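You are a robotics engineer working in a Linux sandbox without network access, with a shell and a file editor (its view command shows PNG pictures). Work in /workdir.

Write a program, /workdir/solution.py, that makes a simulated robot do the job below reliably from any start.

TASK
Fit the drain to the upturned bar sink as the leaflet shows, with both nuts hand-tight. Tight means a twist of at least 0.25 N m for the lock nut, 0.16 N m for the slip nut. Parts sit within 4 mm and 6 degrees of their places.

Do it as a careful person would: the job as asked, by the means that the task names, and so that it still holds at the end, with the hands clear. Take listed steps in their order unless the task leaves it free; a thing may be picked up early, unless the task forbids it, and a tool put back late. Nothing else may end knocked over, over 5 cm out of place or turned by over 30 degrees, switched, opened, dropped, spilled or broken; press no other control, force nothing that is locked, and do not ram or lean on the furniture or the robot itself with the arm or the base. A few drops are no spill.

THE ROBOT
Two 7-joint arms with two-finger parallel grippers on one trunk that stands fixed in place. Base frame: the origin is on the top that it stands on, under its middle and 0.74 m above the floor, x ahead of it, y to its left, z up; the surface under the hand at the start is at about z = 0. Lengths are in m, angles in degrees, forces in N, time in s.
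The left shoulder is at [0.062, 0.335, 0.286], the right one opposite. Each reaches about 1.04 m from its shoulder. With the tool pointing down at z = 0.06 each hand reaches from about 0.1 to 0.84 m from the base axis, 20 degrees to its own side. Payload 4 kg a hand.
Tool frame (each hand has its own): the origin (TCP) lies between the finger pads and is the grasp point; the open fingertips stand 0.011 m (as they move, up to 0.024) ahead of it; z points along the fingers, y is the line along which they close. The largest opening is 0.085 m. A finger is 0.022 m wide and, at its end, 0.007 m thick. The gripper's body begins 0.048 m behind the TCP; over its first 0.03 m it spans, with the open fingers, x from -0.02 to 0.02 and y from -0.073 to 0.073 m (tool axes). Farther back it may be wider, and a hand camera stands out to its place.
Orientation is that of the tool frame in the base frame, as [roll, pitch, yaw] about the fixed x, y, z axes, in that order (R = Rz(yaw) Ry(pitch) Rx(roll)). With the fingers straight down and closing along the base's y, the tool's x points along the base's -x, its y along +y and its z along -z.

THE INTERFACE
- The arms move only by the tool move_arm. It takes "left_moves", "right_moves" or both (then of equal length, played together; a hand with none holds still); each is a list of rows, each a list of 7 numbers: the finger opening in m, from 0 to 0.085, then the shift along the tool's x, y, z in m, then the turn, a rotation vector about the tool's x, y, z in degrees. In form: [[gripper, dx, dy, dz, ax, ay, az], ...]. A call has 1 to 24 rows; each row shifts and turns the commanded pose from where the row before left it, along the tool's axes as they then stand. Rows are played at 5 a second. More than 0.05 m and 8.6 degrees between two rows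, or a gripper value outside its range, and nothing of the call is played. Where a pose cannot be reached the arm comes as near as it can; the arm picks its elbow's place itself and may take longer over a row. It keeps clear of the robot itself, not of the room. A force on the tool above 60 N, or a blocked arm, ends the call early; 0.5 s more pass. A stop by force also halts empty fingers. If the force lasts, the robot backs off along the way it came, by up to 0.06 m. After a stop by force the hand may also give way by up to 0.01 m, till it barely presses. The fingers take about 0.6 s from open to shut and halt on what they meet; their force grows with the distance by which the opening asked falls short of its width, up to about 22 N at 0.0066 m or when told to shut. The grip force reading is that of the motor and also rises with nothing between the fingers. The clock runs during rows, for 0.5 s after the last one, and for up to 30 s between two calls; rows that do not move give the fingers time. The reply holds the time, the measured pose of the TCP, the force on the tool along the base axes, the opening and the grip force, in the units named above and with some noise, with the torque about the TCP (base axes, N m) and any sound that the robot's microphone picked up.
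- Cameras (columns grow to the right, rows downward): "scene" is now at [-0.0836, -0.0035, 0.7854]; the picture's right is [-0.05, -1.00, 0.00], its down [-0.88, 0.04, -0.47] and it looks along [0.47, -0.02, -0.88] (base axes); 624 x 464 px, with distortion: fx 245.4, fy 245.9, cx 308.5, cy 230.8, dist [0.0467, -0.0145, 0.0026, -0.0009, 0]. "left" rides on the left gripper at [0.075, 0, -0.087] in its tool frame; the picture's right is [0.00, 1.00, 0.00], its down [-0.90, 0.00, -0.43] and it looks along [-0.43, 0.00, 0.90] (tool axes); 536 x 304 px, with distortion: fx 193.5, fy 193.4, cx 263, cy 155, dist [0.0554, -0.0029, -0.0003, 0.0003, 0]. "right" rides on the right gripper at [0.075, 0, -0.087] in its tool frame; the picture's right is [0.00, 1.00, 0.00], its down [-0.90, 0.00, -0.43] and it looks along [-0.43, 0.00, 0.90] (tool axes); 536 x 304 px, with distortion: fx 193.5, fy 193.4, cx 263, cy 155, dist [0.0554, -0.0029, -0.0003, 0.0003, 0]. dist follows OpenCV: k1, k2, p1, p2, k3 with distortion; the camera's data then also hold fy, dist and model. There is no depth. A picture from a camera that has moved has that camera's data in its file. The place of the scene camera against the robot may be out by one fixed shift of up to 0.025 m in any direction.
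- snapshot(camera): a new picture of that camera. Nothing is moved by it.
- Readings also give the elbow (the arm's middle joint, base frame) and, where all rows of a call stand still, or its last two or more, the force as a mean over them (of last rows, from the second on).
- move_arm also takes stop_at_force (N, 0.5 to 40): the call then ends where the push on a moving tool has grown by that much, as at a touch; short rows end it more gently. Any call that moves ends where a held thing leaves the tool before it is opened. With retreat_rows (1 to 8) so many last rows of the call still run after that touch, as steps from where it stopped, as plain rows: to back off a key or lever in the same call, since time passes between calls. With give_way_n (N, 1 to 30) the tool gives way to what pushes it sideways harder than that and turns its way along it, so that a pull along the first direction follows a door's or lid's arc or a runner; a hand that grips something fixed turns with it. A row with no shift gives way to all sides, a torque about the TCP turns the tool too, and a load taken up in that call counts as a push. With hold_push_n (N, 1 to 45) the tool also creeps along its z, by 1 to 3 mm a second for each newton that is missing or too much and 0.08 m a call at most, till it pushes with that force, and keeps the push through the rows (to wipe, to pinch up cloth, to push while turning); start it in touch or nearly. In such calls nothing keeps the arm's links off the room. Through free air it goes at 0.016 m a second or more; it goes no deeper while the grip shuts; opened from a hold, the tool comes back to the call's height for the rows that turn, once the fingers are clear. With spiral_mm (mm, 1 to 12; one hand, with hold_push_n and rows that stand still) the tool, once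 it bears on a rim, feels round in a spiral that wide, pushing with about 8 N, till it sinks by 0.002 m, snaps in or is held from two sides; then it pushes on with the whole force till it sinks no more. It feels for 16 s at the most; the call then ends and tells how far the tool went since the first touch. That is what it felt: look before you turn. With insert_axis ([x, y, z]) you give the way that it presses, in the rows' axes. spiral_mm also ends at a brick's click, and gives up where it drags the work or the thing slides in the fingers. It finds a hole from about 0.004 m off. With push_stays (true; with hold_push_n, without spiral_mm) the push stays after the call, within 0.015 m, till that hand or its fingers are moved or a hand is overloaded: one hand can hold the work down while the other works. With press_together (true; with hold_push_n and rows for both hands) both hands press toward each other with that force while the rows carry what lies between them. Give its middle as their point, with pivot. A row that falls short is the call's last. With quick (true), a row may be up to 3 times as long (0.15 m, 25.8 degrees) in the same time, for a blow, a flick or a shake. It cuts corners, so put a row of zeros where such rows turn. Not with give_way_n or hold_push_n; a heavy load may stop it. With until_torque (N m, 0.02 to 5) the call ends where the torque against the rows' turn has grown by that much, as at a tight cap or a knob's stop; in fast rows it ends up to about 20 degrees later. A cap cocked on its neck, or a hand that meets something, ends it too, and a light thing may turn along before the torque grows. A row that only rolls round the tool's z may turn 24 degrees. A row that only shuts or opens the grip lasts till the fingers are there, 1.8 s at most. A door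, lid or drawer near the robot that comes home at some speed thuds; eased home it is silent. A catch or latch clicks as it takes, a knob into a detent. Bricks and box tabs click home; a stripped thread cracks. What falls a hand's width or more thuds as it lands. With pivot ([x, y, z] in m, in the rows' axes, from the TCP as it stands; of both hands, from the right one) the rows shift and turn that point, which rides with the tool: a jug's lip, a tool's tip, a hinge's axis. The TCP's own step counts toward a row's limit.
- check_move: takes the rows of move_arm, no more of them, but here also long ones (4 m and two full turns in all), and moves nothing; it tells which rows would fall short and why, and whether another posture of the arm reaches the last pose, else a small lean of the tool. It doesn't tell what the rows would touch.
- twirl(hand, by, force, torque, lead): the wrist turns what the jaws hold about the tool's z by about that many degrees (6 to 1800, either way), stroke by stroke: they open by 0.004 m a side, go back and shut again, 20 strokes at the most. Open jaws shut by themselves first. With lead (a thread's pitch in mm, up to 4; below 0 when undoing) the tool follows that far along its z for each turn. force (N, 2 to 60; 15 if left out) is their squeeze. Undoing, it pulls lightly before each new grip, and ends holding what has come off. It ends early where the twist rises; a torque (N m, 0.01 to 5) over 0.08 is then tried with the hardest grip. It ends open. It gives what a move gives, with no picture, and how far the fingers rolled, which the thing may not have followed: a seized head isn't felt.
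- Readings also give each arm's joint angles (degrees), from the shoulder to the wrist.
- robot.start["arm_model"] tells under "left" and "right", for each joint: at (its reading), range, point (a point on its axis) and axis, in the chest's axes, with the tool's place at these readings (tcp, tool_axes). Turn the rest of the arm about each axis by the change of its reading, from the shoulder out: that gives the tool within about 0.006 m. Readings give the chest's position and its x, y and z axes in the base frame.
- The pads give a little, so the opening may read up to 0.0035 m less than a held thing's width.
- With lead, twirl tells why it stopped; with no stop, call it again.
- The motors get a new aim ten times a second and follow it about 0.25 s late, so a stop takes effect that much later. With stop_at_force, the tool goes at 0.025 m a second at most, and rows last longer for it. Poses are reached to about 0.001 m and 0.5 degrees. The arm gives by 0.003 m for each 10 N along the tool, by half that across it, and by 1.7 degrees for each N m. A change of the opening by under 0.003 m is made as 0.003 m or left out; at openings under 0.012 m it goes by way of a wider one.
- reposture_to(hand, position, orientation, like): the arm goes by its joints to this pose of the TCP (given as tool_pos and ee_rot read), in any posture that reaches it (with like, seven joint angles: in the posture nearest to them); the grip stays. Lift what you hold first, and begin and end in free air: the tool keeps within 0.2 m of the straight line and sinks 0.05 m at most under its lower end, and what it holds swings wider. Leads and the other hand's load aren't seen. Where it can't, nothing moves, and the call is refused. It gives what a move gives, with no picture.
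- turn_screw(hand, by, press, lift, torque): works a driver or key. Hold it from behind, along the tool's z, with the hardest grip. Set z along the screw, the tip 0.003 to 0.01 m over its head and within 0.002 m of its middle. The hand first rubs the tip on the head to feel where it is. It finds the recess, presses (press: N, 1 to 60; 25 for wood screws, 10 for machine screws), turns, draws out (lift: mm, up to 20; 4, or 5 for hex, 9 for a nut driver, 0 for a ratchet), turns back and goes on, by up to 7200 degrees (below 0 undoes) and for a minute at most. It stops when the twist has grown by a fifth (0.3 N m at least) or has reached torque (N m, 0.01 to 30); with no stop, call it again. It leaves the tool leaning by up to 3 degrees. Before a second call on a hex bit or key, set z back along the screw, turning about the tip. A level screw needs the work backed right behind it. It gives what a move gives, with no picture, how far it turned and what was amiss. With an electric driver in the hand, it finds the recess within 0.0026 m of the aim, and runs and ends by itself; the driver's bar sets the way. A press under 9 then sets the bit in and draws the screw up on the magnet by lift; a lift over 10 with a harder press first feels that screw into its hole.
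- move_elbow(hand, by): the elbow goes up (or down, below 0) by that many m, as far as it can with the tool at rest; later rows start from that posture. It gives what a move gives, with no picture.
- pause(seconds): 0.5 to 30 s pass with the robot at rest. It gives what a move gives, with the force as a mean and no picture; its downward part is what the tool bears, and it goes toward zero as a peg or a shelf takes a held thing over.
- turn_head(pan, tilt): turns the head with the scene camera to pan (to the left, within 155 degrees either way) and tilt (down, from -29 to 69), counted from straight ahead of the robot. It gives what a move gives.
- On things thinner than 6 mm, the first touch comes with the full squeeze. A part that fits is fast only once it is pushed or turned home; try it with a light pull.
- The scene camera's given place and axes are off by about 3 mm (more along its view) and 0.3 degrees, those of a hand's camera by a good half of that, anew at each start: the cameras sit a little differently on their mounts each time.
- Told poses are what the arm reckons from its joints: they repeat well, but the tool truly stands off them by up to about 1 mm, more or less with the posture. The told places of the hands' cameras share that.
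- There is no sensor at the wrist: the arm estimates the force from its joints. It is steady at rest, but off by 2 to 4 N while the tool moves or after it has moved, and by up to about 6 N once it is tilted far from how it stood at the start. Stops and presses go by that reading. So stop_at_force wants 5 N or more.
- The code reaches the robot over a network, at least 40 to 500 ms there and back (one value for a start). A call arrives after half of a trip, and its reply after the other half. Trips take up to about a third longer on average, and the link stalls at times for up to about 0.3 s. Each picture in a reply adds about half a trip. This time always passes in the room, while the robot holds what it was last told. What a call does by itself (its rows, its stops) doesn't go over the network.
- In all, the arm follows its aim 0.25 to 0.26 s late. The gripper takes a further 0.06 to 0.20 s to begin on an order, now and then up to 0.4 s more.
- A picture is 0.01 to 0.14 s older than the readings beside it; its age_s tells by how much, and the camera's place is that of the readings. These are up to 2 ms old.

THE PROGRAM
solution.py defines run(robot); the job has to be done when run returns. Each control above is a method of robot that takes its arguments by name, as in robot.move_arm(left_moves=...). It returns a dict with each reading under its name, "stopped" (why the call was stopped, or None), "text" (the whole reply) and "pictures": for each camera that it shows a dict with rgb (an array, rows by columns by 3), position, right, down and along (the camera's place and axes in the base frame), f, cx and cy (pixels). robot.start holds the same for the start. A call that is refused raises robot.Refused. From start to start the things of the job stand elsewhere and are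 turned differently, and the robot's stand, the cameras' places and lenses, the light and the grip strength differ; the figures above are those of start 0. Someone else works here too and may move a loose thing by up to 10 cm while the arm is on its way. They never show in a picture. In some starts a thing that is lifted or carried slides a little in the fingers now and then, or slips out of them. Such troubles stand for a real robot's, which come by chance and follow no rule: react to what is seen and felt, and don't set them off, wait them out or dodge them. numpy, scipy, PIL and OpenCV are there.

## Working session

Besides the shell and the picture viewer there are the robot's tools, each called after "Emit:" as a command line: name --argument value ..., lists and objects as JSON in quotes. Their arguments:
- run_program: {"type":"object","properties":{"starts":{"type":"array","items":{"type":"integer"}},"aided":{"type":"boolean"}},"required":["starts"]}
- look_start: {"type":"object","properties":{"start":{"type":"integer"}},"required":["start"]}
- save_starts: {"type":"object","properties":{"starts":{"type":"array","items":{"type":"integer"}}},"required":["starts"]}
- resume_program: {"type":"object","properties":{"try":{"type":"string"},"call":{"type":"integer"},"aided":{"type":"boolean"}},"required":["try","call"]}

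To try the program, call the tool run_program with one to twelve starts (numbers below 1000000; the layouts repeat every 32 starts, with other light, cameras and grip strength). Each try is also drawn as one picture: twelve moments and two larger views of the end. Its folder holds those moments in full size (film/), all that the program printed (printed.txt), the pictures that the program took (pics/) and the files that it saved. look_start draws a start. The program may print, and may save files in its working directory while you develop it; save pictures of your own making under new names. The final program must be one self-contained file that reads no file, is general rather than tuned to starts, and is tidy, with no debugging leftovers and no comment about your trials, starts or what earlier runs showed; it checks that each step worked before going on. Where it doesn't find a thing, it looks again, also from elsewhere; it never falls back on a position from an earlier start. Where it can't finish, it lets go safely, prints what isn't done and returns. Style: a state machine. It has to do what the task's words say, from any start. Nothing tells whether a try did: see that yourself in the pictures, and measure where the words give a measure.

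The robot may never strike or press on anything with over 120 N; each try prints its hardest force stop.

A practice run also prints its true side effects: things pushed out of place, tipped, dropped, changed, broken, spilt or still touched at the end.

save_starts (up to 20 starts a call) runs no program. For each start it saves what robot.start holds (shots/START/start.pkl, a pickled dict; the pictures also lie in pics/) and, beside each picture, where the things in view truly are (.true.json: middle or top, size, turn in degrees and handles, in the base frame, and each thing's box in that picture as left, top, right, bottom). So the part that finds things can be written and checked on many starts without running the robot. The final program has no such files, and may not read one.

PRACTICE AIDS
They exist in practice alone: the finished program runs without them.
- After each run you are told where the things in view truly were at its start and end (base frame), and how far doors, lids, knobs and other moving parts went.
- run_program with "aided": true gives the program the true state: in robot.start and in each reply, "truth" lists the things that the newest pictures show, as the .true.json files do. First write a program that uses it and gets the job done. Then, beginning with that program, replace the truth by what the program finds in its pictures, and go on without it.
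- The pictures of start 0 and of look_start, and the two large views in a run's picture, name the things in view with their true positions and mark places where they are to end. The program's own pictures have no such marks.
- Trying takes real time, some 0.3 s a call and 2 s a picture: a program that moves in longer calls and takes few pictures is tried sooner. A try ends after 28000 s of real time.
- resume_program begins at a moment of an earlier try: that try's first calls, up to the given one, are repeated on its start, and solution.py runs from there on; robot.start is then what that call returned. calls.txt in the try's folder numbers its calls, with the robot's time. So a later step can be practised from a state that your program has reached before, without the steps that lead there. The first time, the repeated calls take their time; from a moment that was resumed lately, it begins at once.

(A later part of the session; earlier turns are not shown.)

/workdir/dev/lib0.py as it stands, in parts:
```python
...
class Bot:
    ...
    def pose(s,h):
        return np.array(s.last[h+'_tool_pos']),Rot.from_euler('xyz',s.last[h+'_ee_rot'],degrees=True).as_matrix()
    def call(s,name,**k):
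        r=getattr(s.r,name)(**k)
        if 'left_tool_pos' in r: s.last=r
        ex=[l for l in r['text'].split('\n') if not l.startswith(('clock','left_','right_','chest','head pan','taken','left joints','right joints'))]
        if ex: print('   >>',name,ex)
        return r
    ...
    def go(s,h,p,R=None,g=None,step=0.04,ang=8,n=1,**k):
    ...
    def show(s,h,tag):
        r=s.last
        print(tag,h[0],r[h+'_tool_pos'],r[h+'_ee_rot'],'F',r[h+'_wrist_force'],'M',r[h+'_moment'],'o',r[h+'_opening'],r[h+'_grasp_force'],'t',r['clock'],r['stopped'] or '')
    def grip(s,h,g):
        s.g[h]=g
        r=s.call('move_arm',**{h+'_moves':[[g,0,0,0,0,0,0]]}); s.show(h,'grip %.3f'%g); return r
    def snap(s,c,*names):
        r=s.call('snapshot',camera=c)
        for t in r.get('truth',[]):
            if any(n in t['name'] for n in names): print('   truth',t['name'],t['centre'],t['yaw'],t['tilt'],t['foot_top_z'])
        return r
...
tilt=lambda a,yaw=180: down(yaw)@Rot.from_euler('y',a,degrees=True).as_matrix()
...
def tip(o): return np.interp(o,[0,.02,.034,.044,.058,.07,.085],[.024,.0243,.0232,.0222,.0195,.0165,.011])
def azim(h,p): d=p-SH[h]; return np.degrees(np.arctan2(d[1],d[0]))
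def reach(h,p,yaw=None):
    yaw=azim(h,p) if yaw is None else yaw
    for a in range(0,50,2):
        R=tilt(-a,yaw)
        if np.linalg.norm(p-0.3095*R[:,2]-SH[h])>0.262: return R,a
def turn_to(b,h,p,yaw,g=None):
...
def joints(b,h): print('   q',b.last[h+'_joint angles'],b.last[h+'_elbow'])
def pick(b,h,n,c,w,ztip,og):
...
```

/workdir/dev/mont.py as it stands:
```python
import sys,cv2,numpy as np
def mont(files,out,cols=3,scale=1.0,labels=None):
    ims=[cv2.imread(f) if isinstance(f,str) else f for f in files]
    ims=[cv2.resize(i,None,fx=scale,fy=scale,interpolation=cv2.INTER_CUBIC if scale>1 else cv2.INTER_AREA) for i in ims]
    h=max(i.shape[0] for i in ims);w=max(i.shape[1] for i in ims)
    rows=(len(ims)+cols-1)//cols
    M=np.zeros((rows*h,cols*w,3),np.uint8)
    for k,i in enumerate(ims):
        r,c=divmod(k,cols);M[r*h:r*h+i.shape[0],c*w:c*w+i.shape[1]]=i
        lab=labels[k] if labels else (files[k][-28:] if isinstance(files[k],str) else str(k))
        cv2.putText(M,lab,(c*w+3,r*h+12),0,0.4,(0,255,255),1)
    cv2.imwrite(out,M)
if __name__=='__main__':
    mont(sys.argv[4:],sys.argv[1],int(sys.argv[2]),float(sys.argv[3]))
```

View /workdir/dev/m.png

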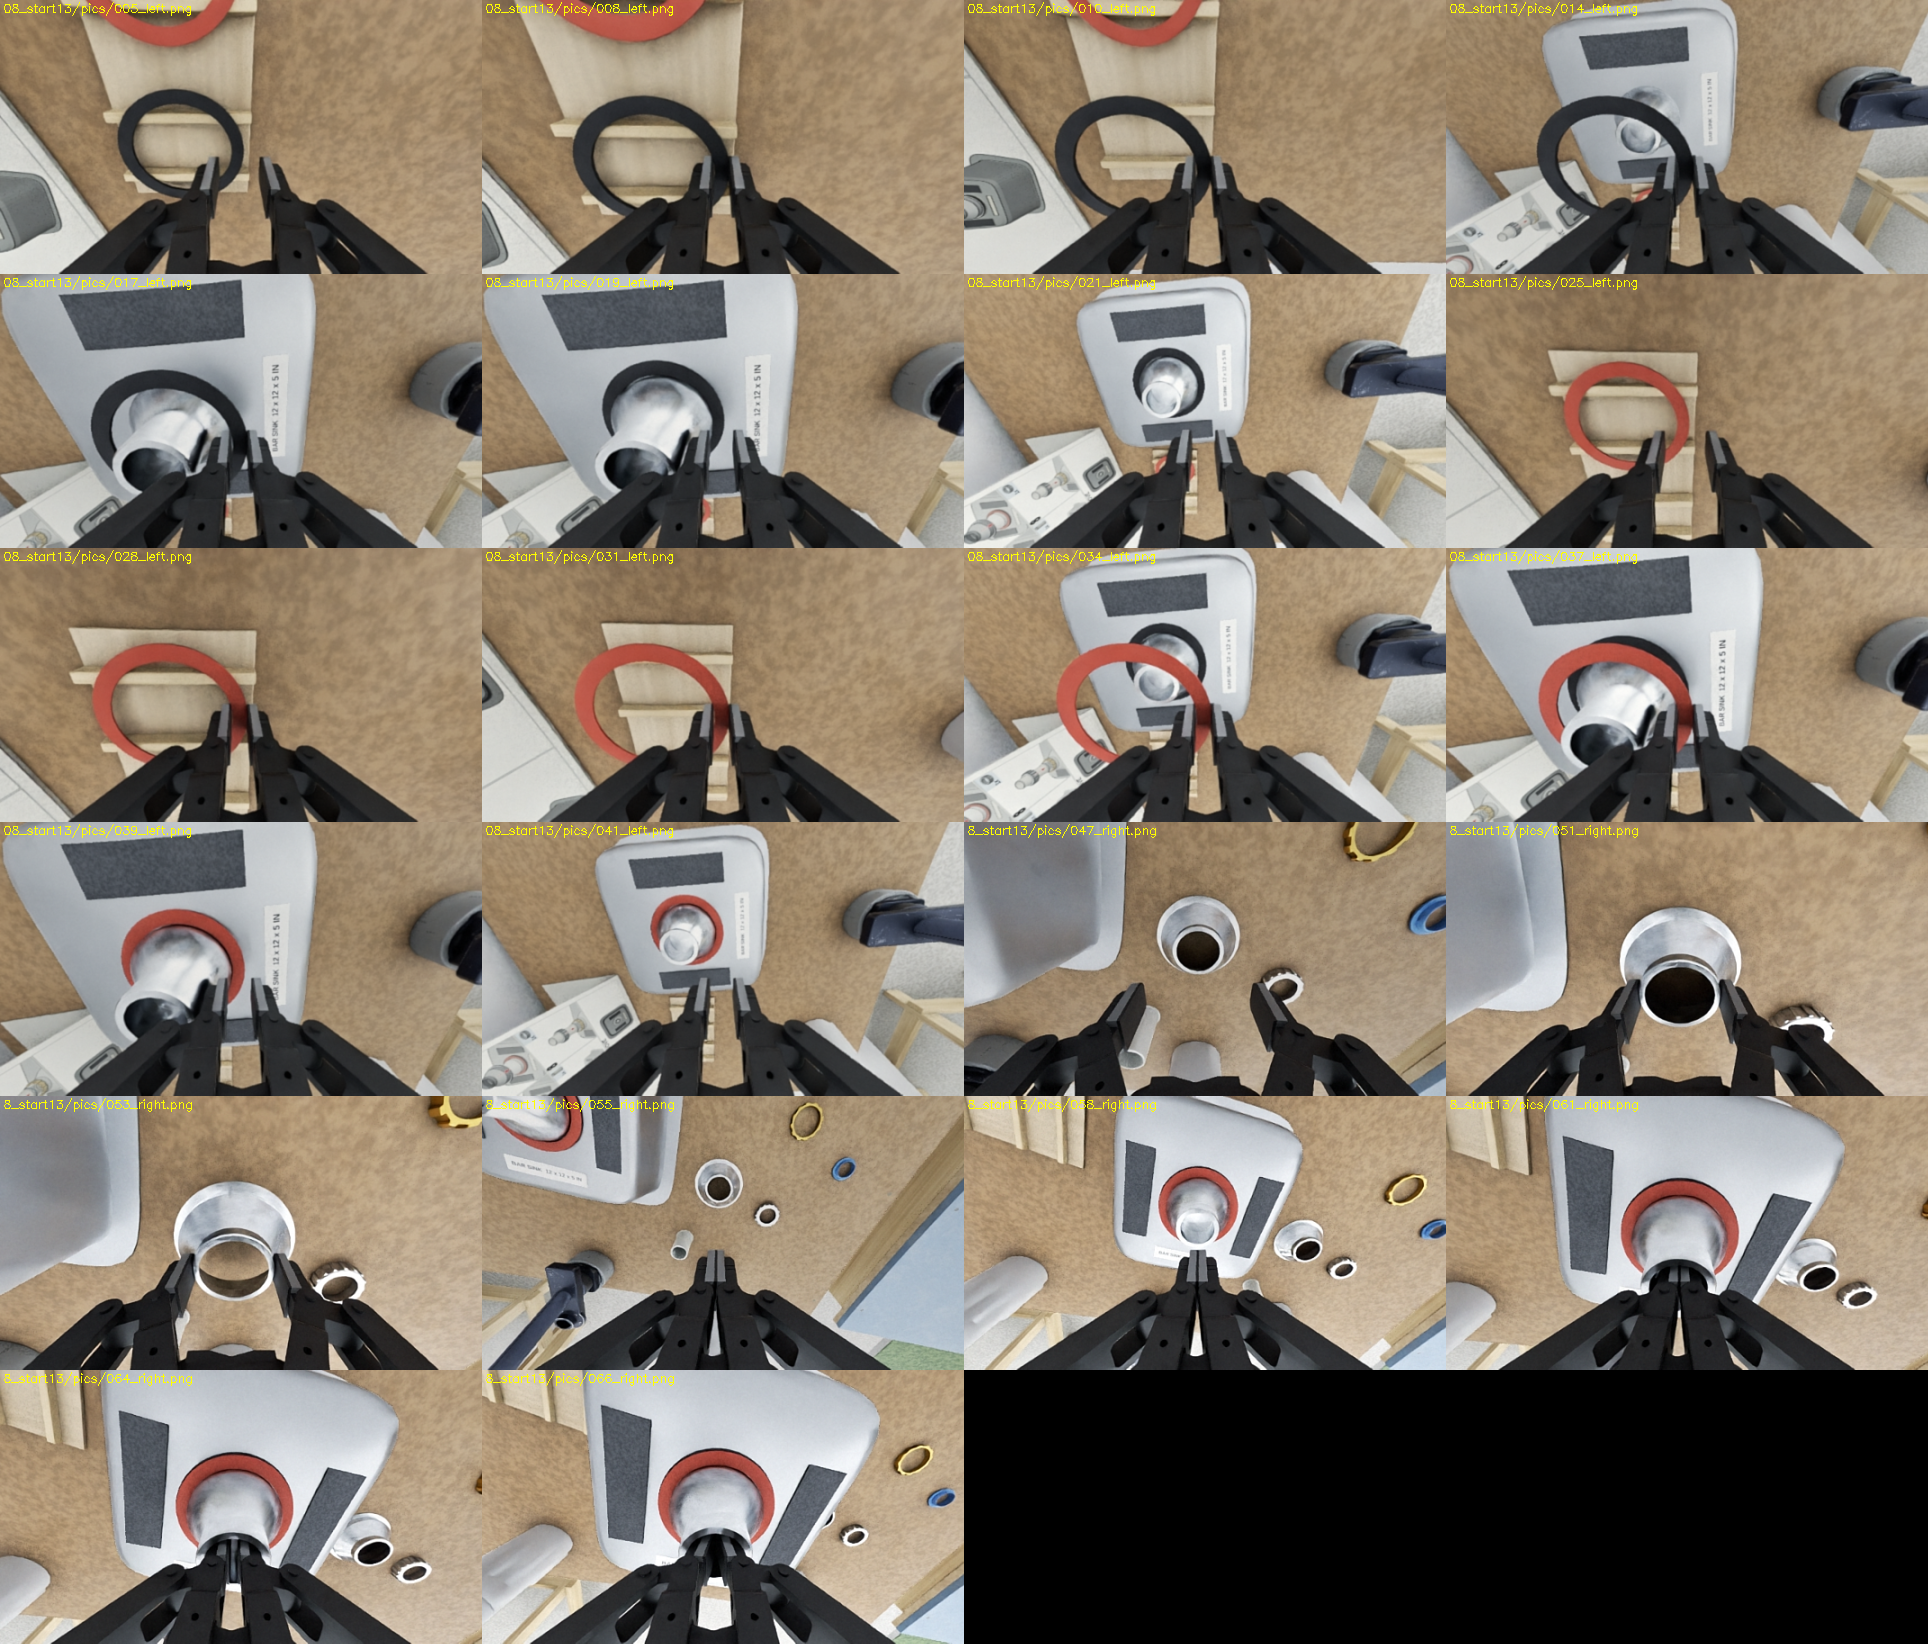

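```bash
cd /workdir; sed -n 36,48p runs/008_start13/calls.txt; cat dev/lib0.py > solution.py; cat >> solution.py <<'E'
def run(robot):
    b=Bot(robot)
    S=np.array([0.36,-0.03,0])
    h='right';n='lock shell';c=np.array([0.297,-0.276,0.021])
    R=tilt(-2,14)
    b.go(h,[0.2977,-0.2758,0.1],R,g=0.075)
    b.go(h,[0.2977,-0.2758,0.0505],R,step=0.01)
    b.grip(h,0.0); b.snap(h,n)
    p,R=b.pose(h)
    for z in (0.03,0.06,0.1,0.15,0.2,0.25):
        r=b.go(h,p+[0,0,z],R,step=0.012); b.snap(h,n)
        if r['stopped']: return
    b.call('pause',seconds=2);b.show(h,'pause');b.snap(h,n)
    d=S-c;d[2]=0
    r=b.go(h,p+d+[0,0,0.25],R,step=0.015);b.snap(h,n)
    if r['stopped']: return
    b.go(h,p+d+[0,0,0.17],R,step=0.015);b.snap(h,n)
    b.go(h,p+d+[0,0,0.12],R,step=0.005,stop_at_force=8);b.snap(h,n)
    b.grip(h,0.075);b.snap(h,n)
    b.go(h,[S[0],S[1],0.3],R);b.snap(h,n,'ring','gasket')
E
```

```text
36 45.2 s move_arm
37 48.0 s move_arm
38 50.9 s move_arm
39 52.5 s move_arm
40 52.6 s snapshot
41 55.1 s move_arm
42 56.8 s move_arm
43 56.9 s snapshot
44 57.9 s move_arm
45 58.0 s snapshot
46 60.1 s move_arm
47 60.2 s snapshot
48 63.0 s move_arm
```

Emit:
resume_program --try "008_start13" --call 41 --aided true

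```text
start 13: the program ran to its end; ended at 67 s after 14 calls; force stops 0; side effects: none; picture: runs/009_start13/film.png
truly, at the start (base frame, m): rubber gasket middle [0.421, 0.375, 0.02], turned -95.0 degrees; friction ring middle [0.408, 0.24, 0.019], turned -95.0 degrees; lock shell middle [0.297, -0.276, 0.021], turned -75.0 degrees; tailpiece washer middle [0.39, -0.53, 0.006], turned -53.0 degrees; flanged tailpiece middle [0.146, -0.225, 0.038], turned 103.0 degrees; lock nut middle [0.448, -0.413, 0.005], turned 114.0 degrees; slip nut middle [0.257, -0.409, 0.008], turned 103.0 degrees; bar sink middle [0.36, -0.03, 0.097], turned -90.0 degrees
truly, at the end (base frame, m): rubber gasket middle [0.361, -0.03, 0.129], turned -96.0 degrees; friction ring middle [0.36, -0.03, 0.131], turned -95.0 degrees; lock shell middle [0.289, -0.254, 0.021], turned -81.0 degrees; tailpiece washer middle [0.39, -0.53, 0.006], turned -53.0 degrees; flanged tailpiece middle [0.146, -0.225, 0.038], turned 103.0 degrees; lock nut middle [0.448, -0.413, 0.005], turned 114.0 degrees; slip nut middle [0.257, -0.409, 0.008], turned 103.0 degrees; bar sink middle [0.36, -0.03, 0.097], turned -90.0 degrees; seal rest middle [0.415, 0.308, 0.009], turned -95.0 degrees; drain leaflet middle [0.655, 0.314, 0.133], turned -85.0 degrees
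go [ 0.2977 -0.2758  0.1   ] r [0.2983, -0.2754, 0.0999] [180.0, 1.9, 13.8] F [0.4, 0.4, -0.2] M [0.01, -0.02, -0.03] o 0.0751 0.0 t 56.1 
go [ 0.2977 -0.2758  0.0505] r [0.2967, -0.2758, 0.05] [179.9, 2.2, 13.8] F [-0.5, 0.1, 2.1] M [0.07, -0.09, -0.04] o 0.0751 0.1 t 57.6 
grip 0.000 r [0.2967, -0.2758, 0.0504] [179.9, 2.1, 13.8] F [-0.4, 0.2, 1.8] M [0.03, -0.07, -0.1] o 0.0581 20.9 t 59.3 
   truth lock shell [0.297, -0.276, 0.021] -75.0 0 [0.0, 0.042]
go [ 0.2967 -0.2758  0.0804] r [0.2969, -0.2757, 0.0802] [-180.0, 2.1, 13.8] F [0.1, 0.7, -1.4] M [-0.1, -0.1, -0.02] o 0.0581 20.9 t 60.7 
   truth lock shell [0.297, -0.276, 0.051] -75.0 0 [0.03, 0.072]
go [ 0.2967 -0.2758  0.1104] r [0.2964, -0.276, 0.1106] [-180.0, 2.1, 13.8] F [-0.2, 0.6, -1.3] M [-0.04, -0.08, 0.0] o 0.0581 21.0 t 62.0 
   truth lock shell [0.297, -0.276, 0.081] -75.0 0 [0.06, 0.102]
go [ 0.2967 -0.2758  0.1504] r [0.297, -0.2759, 0.1508] [-180.0, 2.1, 13.8] F [-0.6, 0.8, -2.4] M [-0.07, -0.16, 0.0] o 0.0581 20.7 t 63.6 
   truth lock shell [0.297, -0.276, 0.121] -75.0 0 [0.1, 0.142]
go [ 0.2967 -0.2758  0.2004] r [0.2969, -0.2758, 0.2006] [179.6, 2.1, 13.8] F [-0.4, 0.6, -1.1] M [-0.08, -0.17, -0.03] o 0.0581 20.7 t 65.3 
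   truth lock shell [0.297, -0.276, 0.171] -75.0 0 [0.15, 0.192]
   >> move_arm ['stopped in row 5 (right hand): the held thing left the tool; the commanded pose is now the measured one']
go [ 0.2967 -0.2758  0.2504] r [0.2965, -0.2756, 0.2419] [-179.9, 2.0, 13.9] F [-0.2, 0.4, -0.5] M [0.01, -0.05, -0.02] o 0.0 16.2 t 67.1 stopped in row 5 (right hand): the held thing left the tool; the commanded pose is now the measured one
   truth lock shell [0.289, -0.254, 0.021] -81.0 0 [0.0, 0.042]
```

```bash
cd /workdir; D=$(ls -d runs/* | tail -1); cut -c1-170 $D/printed.txt | head -20
```

```text
go [ 0.2977 -0.2758  0.1   ] r [0.2983, -0.2754, 0.0999] [180.0, 1.9, 13.8] F [0.4, 0.4, -0.2] M [0.01, -0.02, -0.03] o 0.0751 0.0 t 56.1 
go [ 0.2977 -0.2758  0.0505] r [0.2967, -0.2758, 0.05] [179.9, 2.2, 13.8] F [-0.5, 0.1, 2.1] M [0.07, -0.09, -0.04] o 0.0751 0.1 t 57.6 
grip 0.000 r [0.2967, -0.2758, 0.0504] [179.9, 2.1, 13.8] F [-0.4, 0.2, 1.8] M [0.03, -0.07, -0.1] o 0.0581 20.9 t 59.3 
   truth lock shell [0.297, -0.276, 0.021] -75.0 0 [0.0, 0.042]
go [ 0.2967 -0.2758  0.0804] r [0.2969, -0.2757, 0.0802] [-180.0, 2.1, 13.8] F [0.1, 0.7, -1.4] M [-0.1, -0.1, -0.02] o 0.0581 20.9 t 60.7 
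   truth lock shell [0.297, -0.276, 0.051] -75.0 0 [0.03, 0.072]
go [ 0.2967 -0.2758  0.1104] r [0.2964, -0.276, 0.1106] [-180.0, 2.1, 13.8] F [-0.2, 0.6, -1.3] M [-0.04, -0.08, 0.0] o 0.0581 21.0 t 62.0 
   truth lock shell [0.297, -0.276, 0.081] -75.0 0 [0.06, 0.102]
go [ 0.2967 -0.2758  0.1504] r [0.297, -0.2759, 0.1508] [-180.0, 2.1, 13.8] F [-0.6, 0.8, -2.4] M [-0.07, -0.16, 0.0] o 0.0581 20.7 t 63.6 
   truth lock shell [0.297, -0.276, 0.121] -75.0 0 [0.1, 0.142]
go [ 0.2967 -0.2758  0.2004] r [0.2969, -0.2758, 0.2006] [179.6, 2.1, 13.8] F [-0.4, 0.6, -1.1] M [-0.08, -0.17, -0.03] o 0.0581 20.7 t 65.3 
   truth lock shell [0.297, -0.276, 0.171] -75.0 0 [0.15, 0.192]
   >> move_arm ['stopped in row 5 (right hand): the held thing left the tool; the commanded pose is now the measured one']
go [ 0.2967 -0.2758  0.2504] r [0.2965, -0.2756, 0.2419] [-179.9, 2.0, 13.9] F [-0.2, 0.4, -0.5] M [0.01, -0.05, -0.02] o 0.0 16.2 t 67.1 stopped in row 5 (right hand): t
   truth lock shell [0.289, -0.254, 0.021] -81.0 0 [0.0, 0.042]
```

```bash
cd /workdir; cat >> dev/lib0.py <<'E'
S=np.array([0.36,-0.03,0])
def where(b,n):
    for cam in ('scene','right','left'):
        for t in b.call('snapshot',camera=cam)['truth']:
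            if t['name']==n: return np.array(t['centre'])
def fetch(b,h,n,w,ztip,og,zfoot=0.22,yaw=None):
    for k in range(4):
        c=where(b,n)
        R,a,off=pick(b,h,n,c,w,ztip,og)
        if b.last[h+'_opening']<0.01: continue
        r=b.go(h,S+[0,0,max(0.24,zfoot)]-R@off,R);joints(b,h)
        if b.last[h+'_opening']<0.01: continue
        r=b.go(h,S+[0,0,zfoot]-R@off,R,step=0.01);b.snap(h,n)
        if b.last[h+'_opening']<0.01: continue
        return R,off
    raise SystemExit
E
cat dev/lib0.py > solution.py; cat >> solution.py <<'E'
def run(robot):
    b=Bot(robot)
    h='right';n='lock shell'
    R,off=fetch(b,h,n,0.057,0.032,0.075,0.2)
    b.go(h,S+[0,0,0.12]-R@off,R,step=0.005,stop_at_force=8);b.snap(h,n)
    b.grip(h,0.075);b.snap(h,n)
    b.go(h,[S[0],S[1],0.3],R);b.snap(h,n,'ring','gasket')
    n='lock nut'
    R,off=fetch(b,h,n,0.057,0.001,0.075,0.2)
    b.go(h,S+[0,0,0.17]-R@off,R,step=0.002,stop_at_force=6);b.snap(h,n)
    for i in range(3):
        r=b.call('twirl',hand=h,by=720,lead=2.2,torque=0.35);b.show(h,'twirl');joints(b,h);b.snap(h,n,'sink','shell')
E
```

```text
(no output)
```

Emit:
resume_program --try "009_start13" --call 55 --aided true

```text
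start 13: the program ran to its end; ended at 135 s after 54 calls; force stops 0; side effects: none; picture: runs/010_start13/film.png
truly, at the start (base frame, m): rubber gasket middle [0.421, 0.375, 0.02], turned -95.0 degrees; friction ring middle [0.408, 0.24, 0.019], turned -95.0 degrees; lock shell middle [0.297, -0.276, 0.021], turned -75.0 degrees; tailpiece washer middle [0.39, -0.53, 0.006], turned -53.0 degrees; flanged tailpiece middle [0.146, -0.225, 0.038], turned 103.0 degrees; lock nut middle [0.448, -0.413, 0.005], turned 114.0 degrees; slip nut middle [0.257, -0.409, 0.008], turned 103.0 degrees; bar sink middle [0.36, -0.03, 0.097], turned -90.0 degrees
truly, at the end (base frame, m): rubber gasket middle [0.361, -0.03, 0.129], turned -96.0 degrees; friction ring middle [0.36, -0.03, 0.131], turned -95.0 degrees; lock shell middle [0.36, -0.03, 0.153], turned -73.0 degrees; flanged tailpiece middle [0.146, -0.225, 0.038], turned 103.0 degrees; lock nut middle [0.36, -0.03, 0.187], turned 111.0 degrees; slip nut middle [0.257, -0.409, 0.008], turned 103.0 degrees; bar sink middle [0.36, -0.03, 0.097], turned -90.0 degrees; seal rest middle [0.415, 0.308, 0.009], turned -95.0 degrees; drain leaflet middle [0.655, 0.314, 0.133], turned -85.0 degrees
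2, 0.275] 109.0 0 [0.27, 0.279]
   q [25.9, 18.0, 52.5, 94.4, -14.8, 74.6, 16.5] [0.1851, -0.278, 0.6841]
go [ 0.3612 -0.0301  0.261 ] r [0.3594, -0.0306, 0.2603] [-179.9, -0.2, -12.7] F [0.0, 0.5, -0.5] M [-0.07, -0.11, 0.07] o 0.0573 21.2 t 122.5 
   q [73.1, 20.1, 38.9, 94.7, -13.2, 69.6, -44.0] [0.11, -0.1899, 0.68]
   >> move_arm ['stopped in row 4 (right hand): the held thing left the tool; the commanded pose is now the measured one']
go [ 0.3612 -0.0301  0.221 ] r [0.3617, -0.0318, 0.221] [-179.9, -0.3, -12.7] F [-0.4, -0.2, 2.1] M [0.1, -0.09, -0.03] o 0.0296 2.8 t 124.1 stopped in row 4 (right hand): the held thing left the tool; the commanded pose is now the measured one
   truth lock nut [0.36, -0.03, 0.187] 111.0 0 [0.183, 0.192]
go [ 0.3612 -0.0301  0.191 ] r [0.3607, -0.0299, 0.1908] [-180.0, -0.2, -12.7] F [-0.6, 0.1, 2.1] M [-0.09, -0.05, -0.01] o 0.0 15.7 t 128.0 
   truth lock nut [0.36, -0.03, 0.187] 111.0 0 [0.183, 0.192]
   >> twirl ['fingers rolled: 0.0', 'strokes: 0', 'stopped: the jaws are shut, and hold nothing']
twirl r [0.3608, -0.0297, 0.1911] [-179.9, -0.3, -12.7] F [-0.6, 0.1, 2.1] M [-0.09, -0.05, -0.01] o 0.0 15.8 t 130.2 the jaws are shut, and hold nothing
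   q [70.6, 25.0, 36.2, 101.9, -16.9, 58.4, -40.8] [0.1261, -0.1608, 0.6659]
   truth lock shell [0.36, -0.03, 0.153] -73.0 0 [0.132, 0.174]
   truth lock nut [0.36, -0.03, 0.187] 111.0 0 [0.183, 0.192]
   truth bar sink [0.36, -0.03, 0.097] -90.0 0 [0.0, 0.193]
   >> twirl ['fingers rolled: 0.0', 'strokes: 0', 'stopped: the jaws are shut, and hold nothing']
twirl r [0.3609, -0.0297, 0.1911] [-179.9, -0.3, -12.7] F [-0.6, 0.1, 2.1] M [-0.09, -0.06, -0.02] o 0.0 15.7 t 132.5 the jaws are shut, and hold nothing
   q [70.6, 25.0, 36.2, 101.9, -16.9, 58.4, -40.8] [0.1261, -0.1608, 0.6659]
   truth lock shell [0.36, -0.03, 0.153] -73.0 0 [0.132, 0.174]
   truth lock nut [0.36, -0.03, 0.187] 111.0 0 [0.183, 0.192]
   truth bar sink [0.36, -0.03, 0.097] -90.0 0 [0.0, 0.193]
   >> twirl ['fingers rolled: 0.0', 'strokes: 0', 'stopped: the jaws are shut, and hold nothing']
twirl r [0.3609, -0.0297, 0.1911] [-179.9, -0.3, -12.7] F [-0.5, 0.2, 2.1] M [-0.1, -0.04, -0.02] o 0.0 16.6 t 134.7 the jaws are shut, and hold nothing
   q [70.6, 25.0, 36.2, 101.9, -16.9, 58.4, -40.8] [0.1261, -0.1608, 0.6659]
   truth lock shell [0.36, -0.03, 0.153] -73.0 0 [0.132, 0.174]
   truth lock nut [0.36, -0.03, 0.187] 111.0 0 [0.183, 0.192]
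   truth bar sink [0.36, -0.03, 0.097] -90.0 0 [0.0, 0.193]
```

```bash
cd /workdir; D=$(ls -d runs/* | tail -1); cut -c1-270 $D/printed.txt | head -42
```

```text
pick lock shell tilt 2
   >> move_arm ['heard: thud']
go [ 0.3065 -0.2736  0.3   ] r [0.3069, -0.273, 0.3006] [-180.0, 0.0, 14.4] F [-0.3, 0.2, -1.1] M [0.07, -0.07, 0.02] o 0.0755 0.1 t 68.6 
   q [57.3, -9.7, 38.0, 114.7, 6.2, 73.0, -7.2] [0.029, -0.39, 0.7011]
go [ 0.3004 -0.2752  0.132 ] r [0.2992, -0.2765, 0.1311] [179.8, 2.4, 14.0] F [-0.3, -0.2, 1.5] M [0.04, -0.03, 0.0] o 0.0755 0.0 t 70.2 
   truth lock shell [0.293, -0.278, 0.021] -75.0 0 [0.0, 0.042]
go [ 0.2977 -0.2758  0.0521] r [0.2981, -0.2752, 0.0525] [-179.9, 2.2, 14.1] F [-0.5, 0.2, 1.1] M [-0.07, -0.15, 0.08] o 0.0755 0.1 t 72.5 
   q [32.6, 26.4, 26.0, 141.4, -34.5, 20.0, 38.4] [0.223, -0.2328, 0.6611]
grip 0.000 r [0.2983, -0.2754, 0.0528] [179.9, 1.7, 14.1] F [-1.1, 0.4, 0.5] M [-0.16, -0.19, 0.08] o 0.0581 21.0 t 74.2 
   truth lock shell [0.293, -0.277, 0.021] -75.0 0 [0.0, 0.042]
go [ 0.2983 -0.2754  0.0828] r [0.2984, -0.2757, 0.0832] [179.9, 1.6, 14.1] F [-0.3, -1.2, -1.1] M [0.15, -0.16, 0.06] o 0.0581 21.3 t 75.3 
   truth lock shell [0.293, -0.277, 0.051] -75.0 0 [0.03, 0.072]
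go [ 0.2983 -0.2754  0.3228] r [0.2994, -0.2759, 0.3223] [-180.0, 1.7, 14.1] F [-0.8, 2.1, -0.7] M [-0.28, -0.09, -0.06] o 0.0581 20.6 t 77.3 
   truth lock shell [0.294, -0.278, 0.291] -75.0 0 [0.269, 0.312]
   q [60.5, -11.0, 39.7, 111.2, 6.9, 79.1, -8.8] [0.0281, -0.4, 0.7001]
go [ 0.3613 -0.0294  0.2928] r [0.3624, -0.0292, 0.2929] [-179.9, 1.7, 14.1] F [-0.5, 0.0, -0.9] M [0.01, -0.18, -0.09] o 0.0581 21.0 t 80.2 
   q [67.1, 19.4, 32.4, 88.1, -11.2, 77.2, -19.3] [0.1219, -0.2008, 0.6819]
go [ 0.3613 -0.0294  0.2528] r [0.3604, -0.0289, 0.2521] [-180.0, 1.7, 14.1] F [-1.7, 0.2, 1.1] M [0.01, -0.28, 0.01] o 0.0581 21.2 t 82.5 
   truth lock shell [0.355, -0.031, 0.22] -75.0 0 [0.199, 0.241]
   >> move_arm ["stopped in row 13 (right hand): the force on the tool changed by as much as was asked; the commanded pose now lies on the row's line, as far along as the tool got"]
go [ 0.3613 -0.0294  0.1728] r [0.3637, -0.0284, 0.2007] [179.7, 1.5, 14.1] F [-0.4, 0.8, -0.1] M [-0.06, -0.09, -0.01] o 0.0581 20.4 t 85.8 stopped in row 13 (right hand): the force on the tool changed by as much as was asked; the commanded pose now lies on the row's l
   truth lock shell [0.36, -0.03, 0.17] -74.0 2 [0.147, 0.193]
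grip 0.075 r [0.364, -0.0284, 0.2009] [179.7, 1.5, 14.0] F [-0.4, 0.8, 0.8] M [-0.07, -0.09, -0.01] o 0.0751 0.1 t 87.0 
   truth lock shell [0.36, -0.03, 0.153] -73.0 0 [0.132, 0.174]
go [ 0.36 -0.03  0.3 ] r [0.3601, -0.0308, 0.3002] [-179.9, 1.6, 14.0] F [0.0, 1.3, -0.4] M [-0.22, 0.04, 0.05] o 0.0751 0.1 t 88.3 
   truth rubber gasket [0.361, -0.03, 0.129] -96.0 0 [0.127, 0.13]
   truth friction ring [0.36, -0.03, 0.131] -95.0 0 [0.13, 0.132]
   truth lock shell [0.36, -0.03, 0.153] -73.0 0 [0.132, 0.174]
pick lock nut tilt 0
go [ 0.448 -0.413  0.3  ] r [0.4489, -0.4116, 0.3002] [-179.9, 0.2, -11.3] F [0.3, 1.1, 1.3] M [-0.09, 0.01, 0.08] o 0.0751 0.1 t 91.9 
   q [26.7, 16.6, 51.4, 93.9, -13.4, 76.1, 15.5] [0.175, -0.2811, 0.6881]
go [ 0.448  -0.413   0.1007] r [0.4482, -0.414, 0.0999] [179.9, -0.1, -11.4] F [-0.5, -0.3, 1.1] M [0.08, -0.29, 0.16] o 0.0751 0.1 t 93.5 
   truth lock nut [0.448, -0.413, 0.005] 114.0 0 [0.0, 0.009]
go [ 0.448  -0.413   0.0207] r [0.4486, -0.4138, 0.021] [179.9, -0.1, -11.4] F [-0.5, 0.5, 1.4] M [0.0, -0.16, 0.02] o 0.0751 0.1 t 96.6 
   q [10.0, 41.7, 31.9, 117.0, -40.7, 32.4, 39.5] [0.339, -0.287, 0.5979]
grip 0.000 r [0.4488, -0.4137, 0.0221] [179.9, -0.2, -11.4] F [0.6, 0.7, 4.0] M [-0.05, 0.11, 0.0] o 0.0573 20.8 t 98.3 
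   truth lock nut [0.448, -0.414, 0.005] 114.0 0 [0.0, 0.009]
go [ 0.4488 -0.4137  0.0521] r [0.4489, -0.4134, 0.0519] [179.9, -0.2, -11.4] F [-0.1, 0.7, -0.9] M [-0.04, -0.05, -0.02] o 0.0573 20.9 t 99.6 
   truth lock nut [0.448, -0.413, 0.034] 114.0 0 [0.03, 0.039]
   >> move_arm ['heard: thud', 'stopped in row 7 (right hand): the held thing left the tool; the commanded pose is now the measured one']
go [ 0.4488 -0.4137  0.2921] r [0.4482, -0.4139, 0.2921] [-180.0, -0.2, -11.4] F [-0.2, 0.1, 0.6] M [0.06, -0.06, -0.06] o 0.0374 2.8 t 102.0 stopped in row 7 (right hand): the held thing left the tool; the commanded pose is now the measured one
   truth lock nut [0.442, -0.427, 0.024] 113.0 46 [-0.004, 0.052]
```

```bash
cd /workdir; D=$(ls -d runs/* | tail -1); cut -c1-200 $D/printed.txt | sed -n 43,62p;  F=$(ls $D/pics/*right.png | tail -14); python3 dev/mont.py dev/m.png 4 0.9 $F
```

```text
   q [26.9, 16.7, 51.8, 95.5, -13.6, 74.2, 16.1] [0.1757, -0.2802, 0.6869]
go [ 0.3608 -0.0307  0.2621] r [0.3597, -0.0319, 0.2616] [-179.9, -0.1, -11.4] F [0.2, 0.6, 0.6] M [-0.11, -0.07, -0.11] o 0.0 16.5 t 105.5 
   q [72.2, 19.9, 37.8, 94.5, -12.8, 69.8, -43.0] [0.1109, -0.1921, 0.68]
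pick lock nut tilt 0
go [ 0.453 -0.42   0.3  ] r [0.4529, -0.4188, 0.3022] [179.7, -0.1, -12.1] F [-1.4, 2.3, 0.1] M [-0.25, -0.24, 0.06] o 0.0755 0.0 t 109.2 
   q [25.4, 17.0, 50.8, 93.0, -13.2, 76.2, 15.1] [0.179, -0.282, 0.6869]
go [ 0.453  -0.42    0.1007] r [0.4528, -0.4195, 0.1] [-179.9, 0.3, -12.2] F [0.0, 0.2, 1.0] M [0.08, -0.1, -0.13] o 0.0755 0.1 t 111.1 
   truth lock nut [0.453, -0.42, 0.005] 109.0 0 [0.0, 0.009]
go [ 0.453  -0.42    0.0207] r [0.454, -0.4201, 0.0208] [-180.0, -0.3, -12.7] F [-0.4, 1.5, 2.1] M [-0.26, -0.11, -0.03] o 0.0755 0.0 t 113.6 
   q [9.6, 42.4, 32.7, 115.9, -41.4, 33.4, 39.4] [0.343, -0.289, 0.5941]
grip 0.000 r [0.4542, -0.4201, 0.021] [-180.0, -0.3, -12.7] F [-0.5, 1.3, 2.2] M [-0.22, -0.14, -0.04] o 0.0573 21.1 t 115.3 
   truth lock nut [0.453, -0.42, 0.005] 109.0 0 [0.0, 0.009]
go [ 0.4542 -0.4201  0.051 ] r [0.4544, -0.4205, 0.0512] [-180.0, -0.3, -12.7] F [-1.3, 0.4, -1.7] M [-0.06, -0.2, 0.15] o 0.0573 21.4 t 116.8 
   truth lock nut [0.454, -0.42, 0.035] 109.0 0 [0.03, 0.039]
go [ 0.4542 -0.4201  0.291 ] r [0.4542, -0.42, 0.2914] [-180.0, -0.3, -12.7] F [-1.2, 0.6, -0.7] M [-0.15, -0.26, -0.05] o 0.0573 20.9 t 118.8 
   truth lock nut [0.453, -0.42, 0.275] 109.0 0 [0.27, 0.279]
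   q [25.9, 18.0, 52.5, 94.4, -14.8, 74.6, 16.5] [0.1851, -0.278, 0.6841]
go [ 0.3612 -0.0301  0.261 ] r [0.3594, -0.0306, 0.2603] [-179.9, -0.2, -12.7] F [0.0, 0.5, -0.5] M [-0.07, -0.11, 0.07] o 0.0573 21.2 t 122.5 
   q [73.1, 20.1, 38.9, 94.7, -13.2, 69.6, -44.0] [0.11, -0.1899, 0.68]
   >> move_arm ['stopped in row 4 (right hand): the held thing left the tool; the commanded pose is now the measured one']
```

View /workdir/dev/m.png

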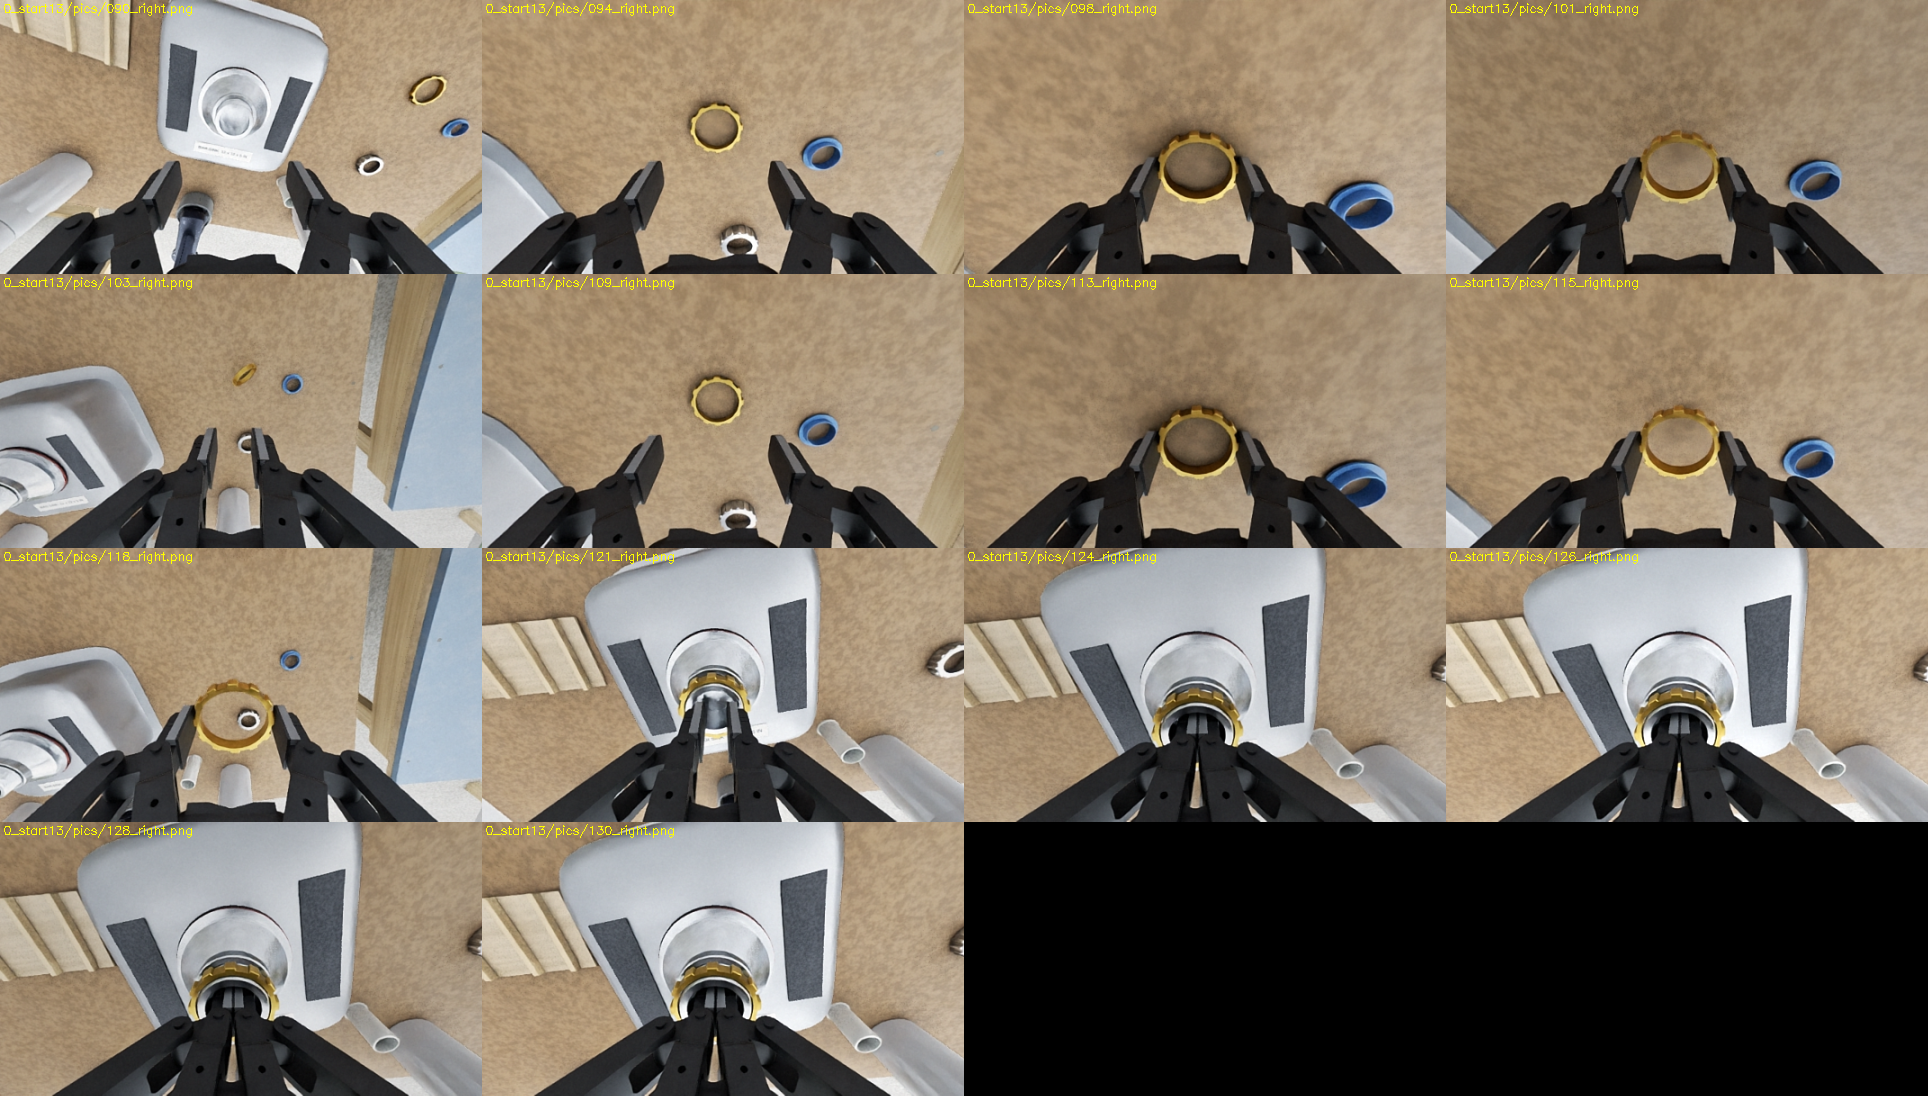

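```bash
cd /workdir; cat dev/lib0.py > solution.py; cat >> solution.py <<'E'
def run(robot):
    b=Bot(robot)
    b.show=lambda *a:None
    h='right';n='lock nut'
    out=[]
    T={t['name']:np.array(t['centre']) for t in robot.start['truth']}
    c=T[n]
    for k in range(3):
        R,a=reach(h,np.array([c[0],c[1],0.02])); ar=np.radians(a)
        p=np.array([c[0],c[1],0.001+0.011*np.sin(ar)])-tip(0.057)*R[:,2]
        turn_to(b,h,np.array([*(p-0.26*R[:,2])[:2],0.3]),azim(h,p),g=0.075)
        b.go(h,p-0.08*R[:,2],R)
        for t in b.call('snapshot',camera=h)['truth']:
            if t['name']==n: p[:2]+=(np.array(t['centre'])-c)[:2]; c=np.array(t['centre'])
        b.go(h,p,R,step=0.01); b.grip(h,0.0); t0=b.last['clock']; s='w%.4f f%.0f '%(b.last[h+'_opening'],b.last[h+'_grasp_force'])
        for i in range(12):
            r=b.go(h,p+[0,0,0.22 if i%2==0 else 0.03],R,step=0.02)
            if r['stopped'] or r[h+'_opening']<0.05:
                s+='LOST in move %d at %.1f s z %.3f %s'%(i,r['clock']-t0,r[h+'_tool_pos'][2],r['stopped'][:18]);break
        else:
            b.snap(h,n); s+='kept %.1f s'%(r['clock']-t0); b.go(h,p,R,step=0.01)
        b.grip(h,0.075); b.go(h,p+[0,0,0.25],R); b.call('pause',seconds=2)
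        out.append(s)
        for t in b.call('snapshot',camera=h)['truth']:
            if t['name']==n: c=np.array(t['centre'])
    print(*out,sep='\n')
E
```

```text
(no output)
```

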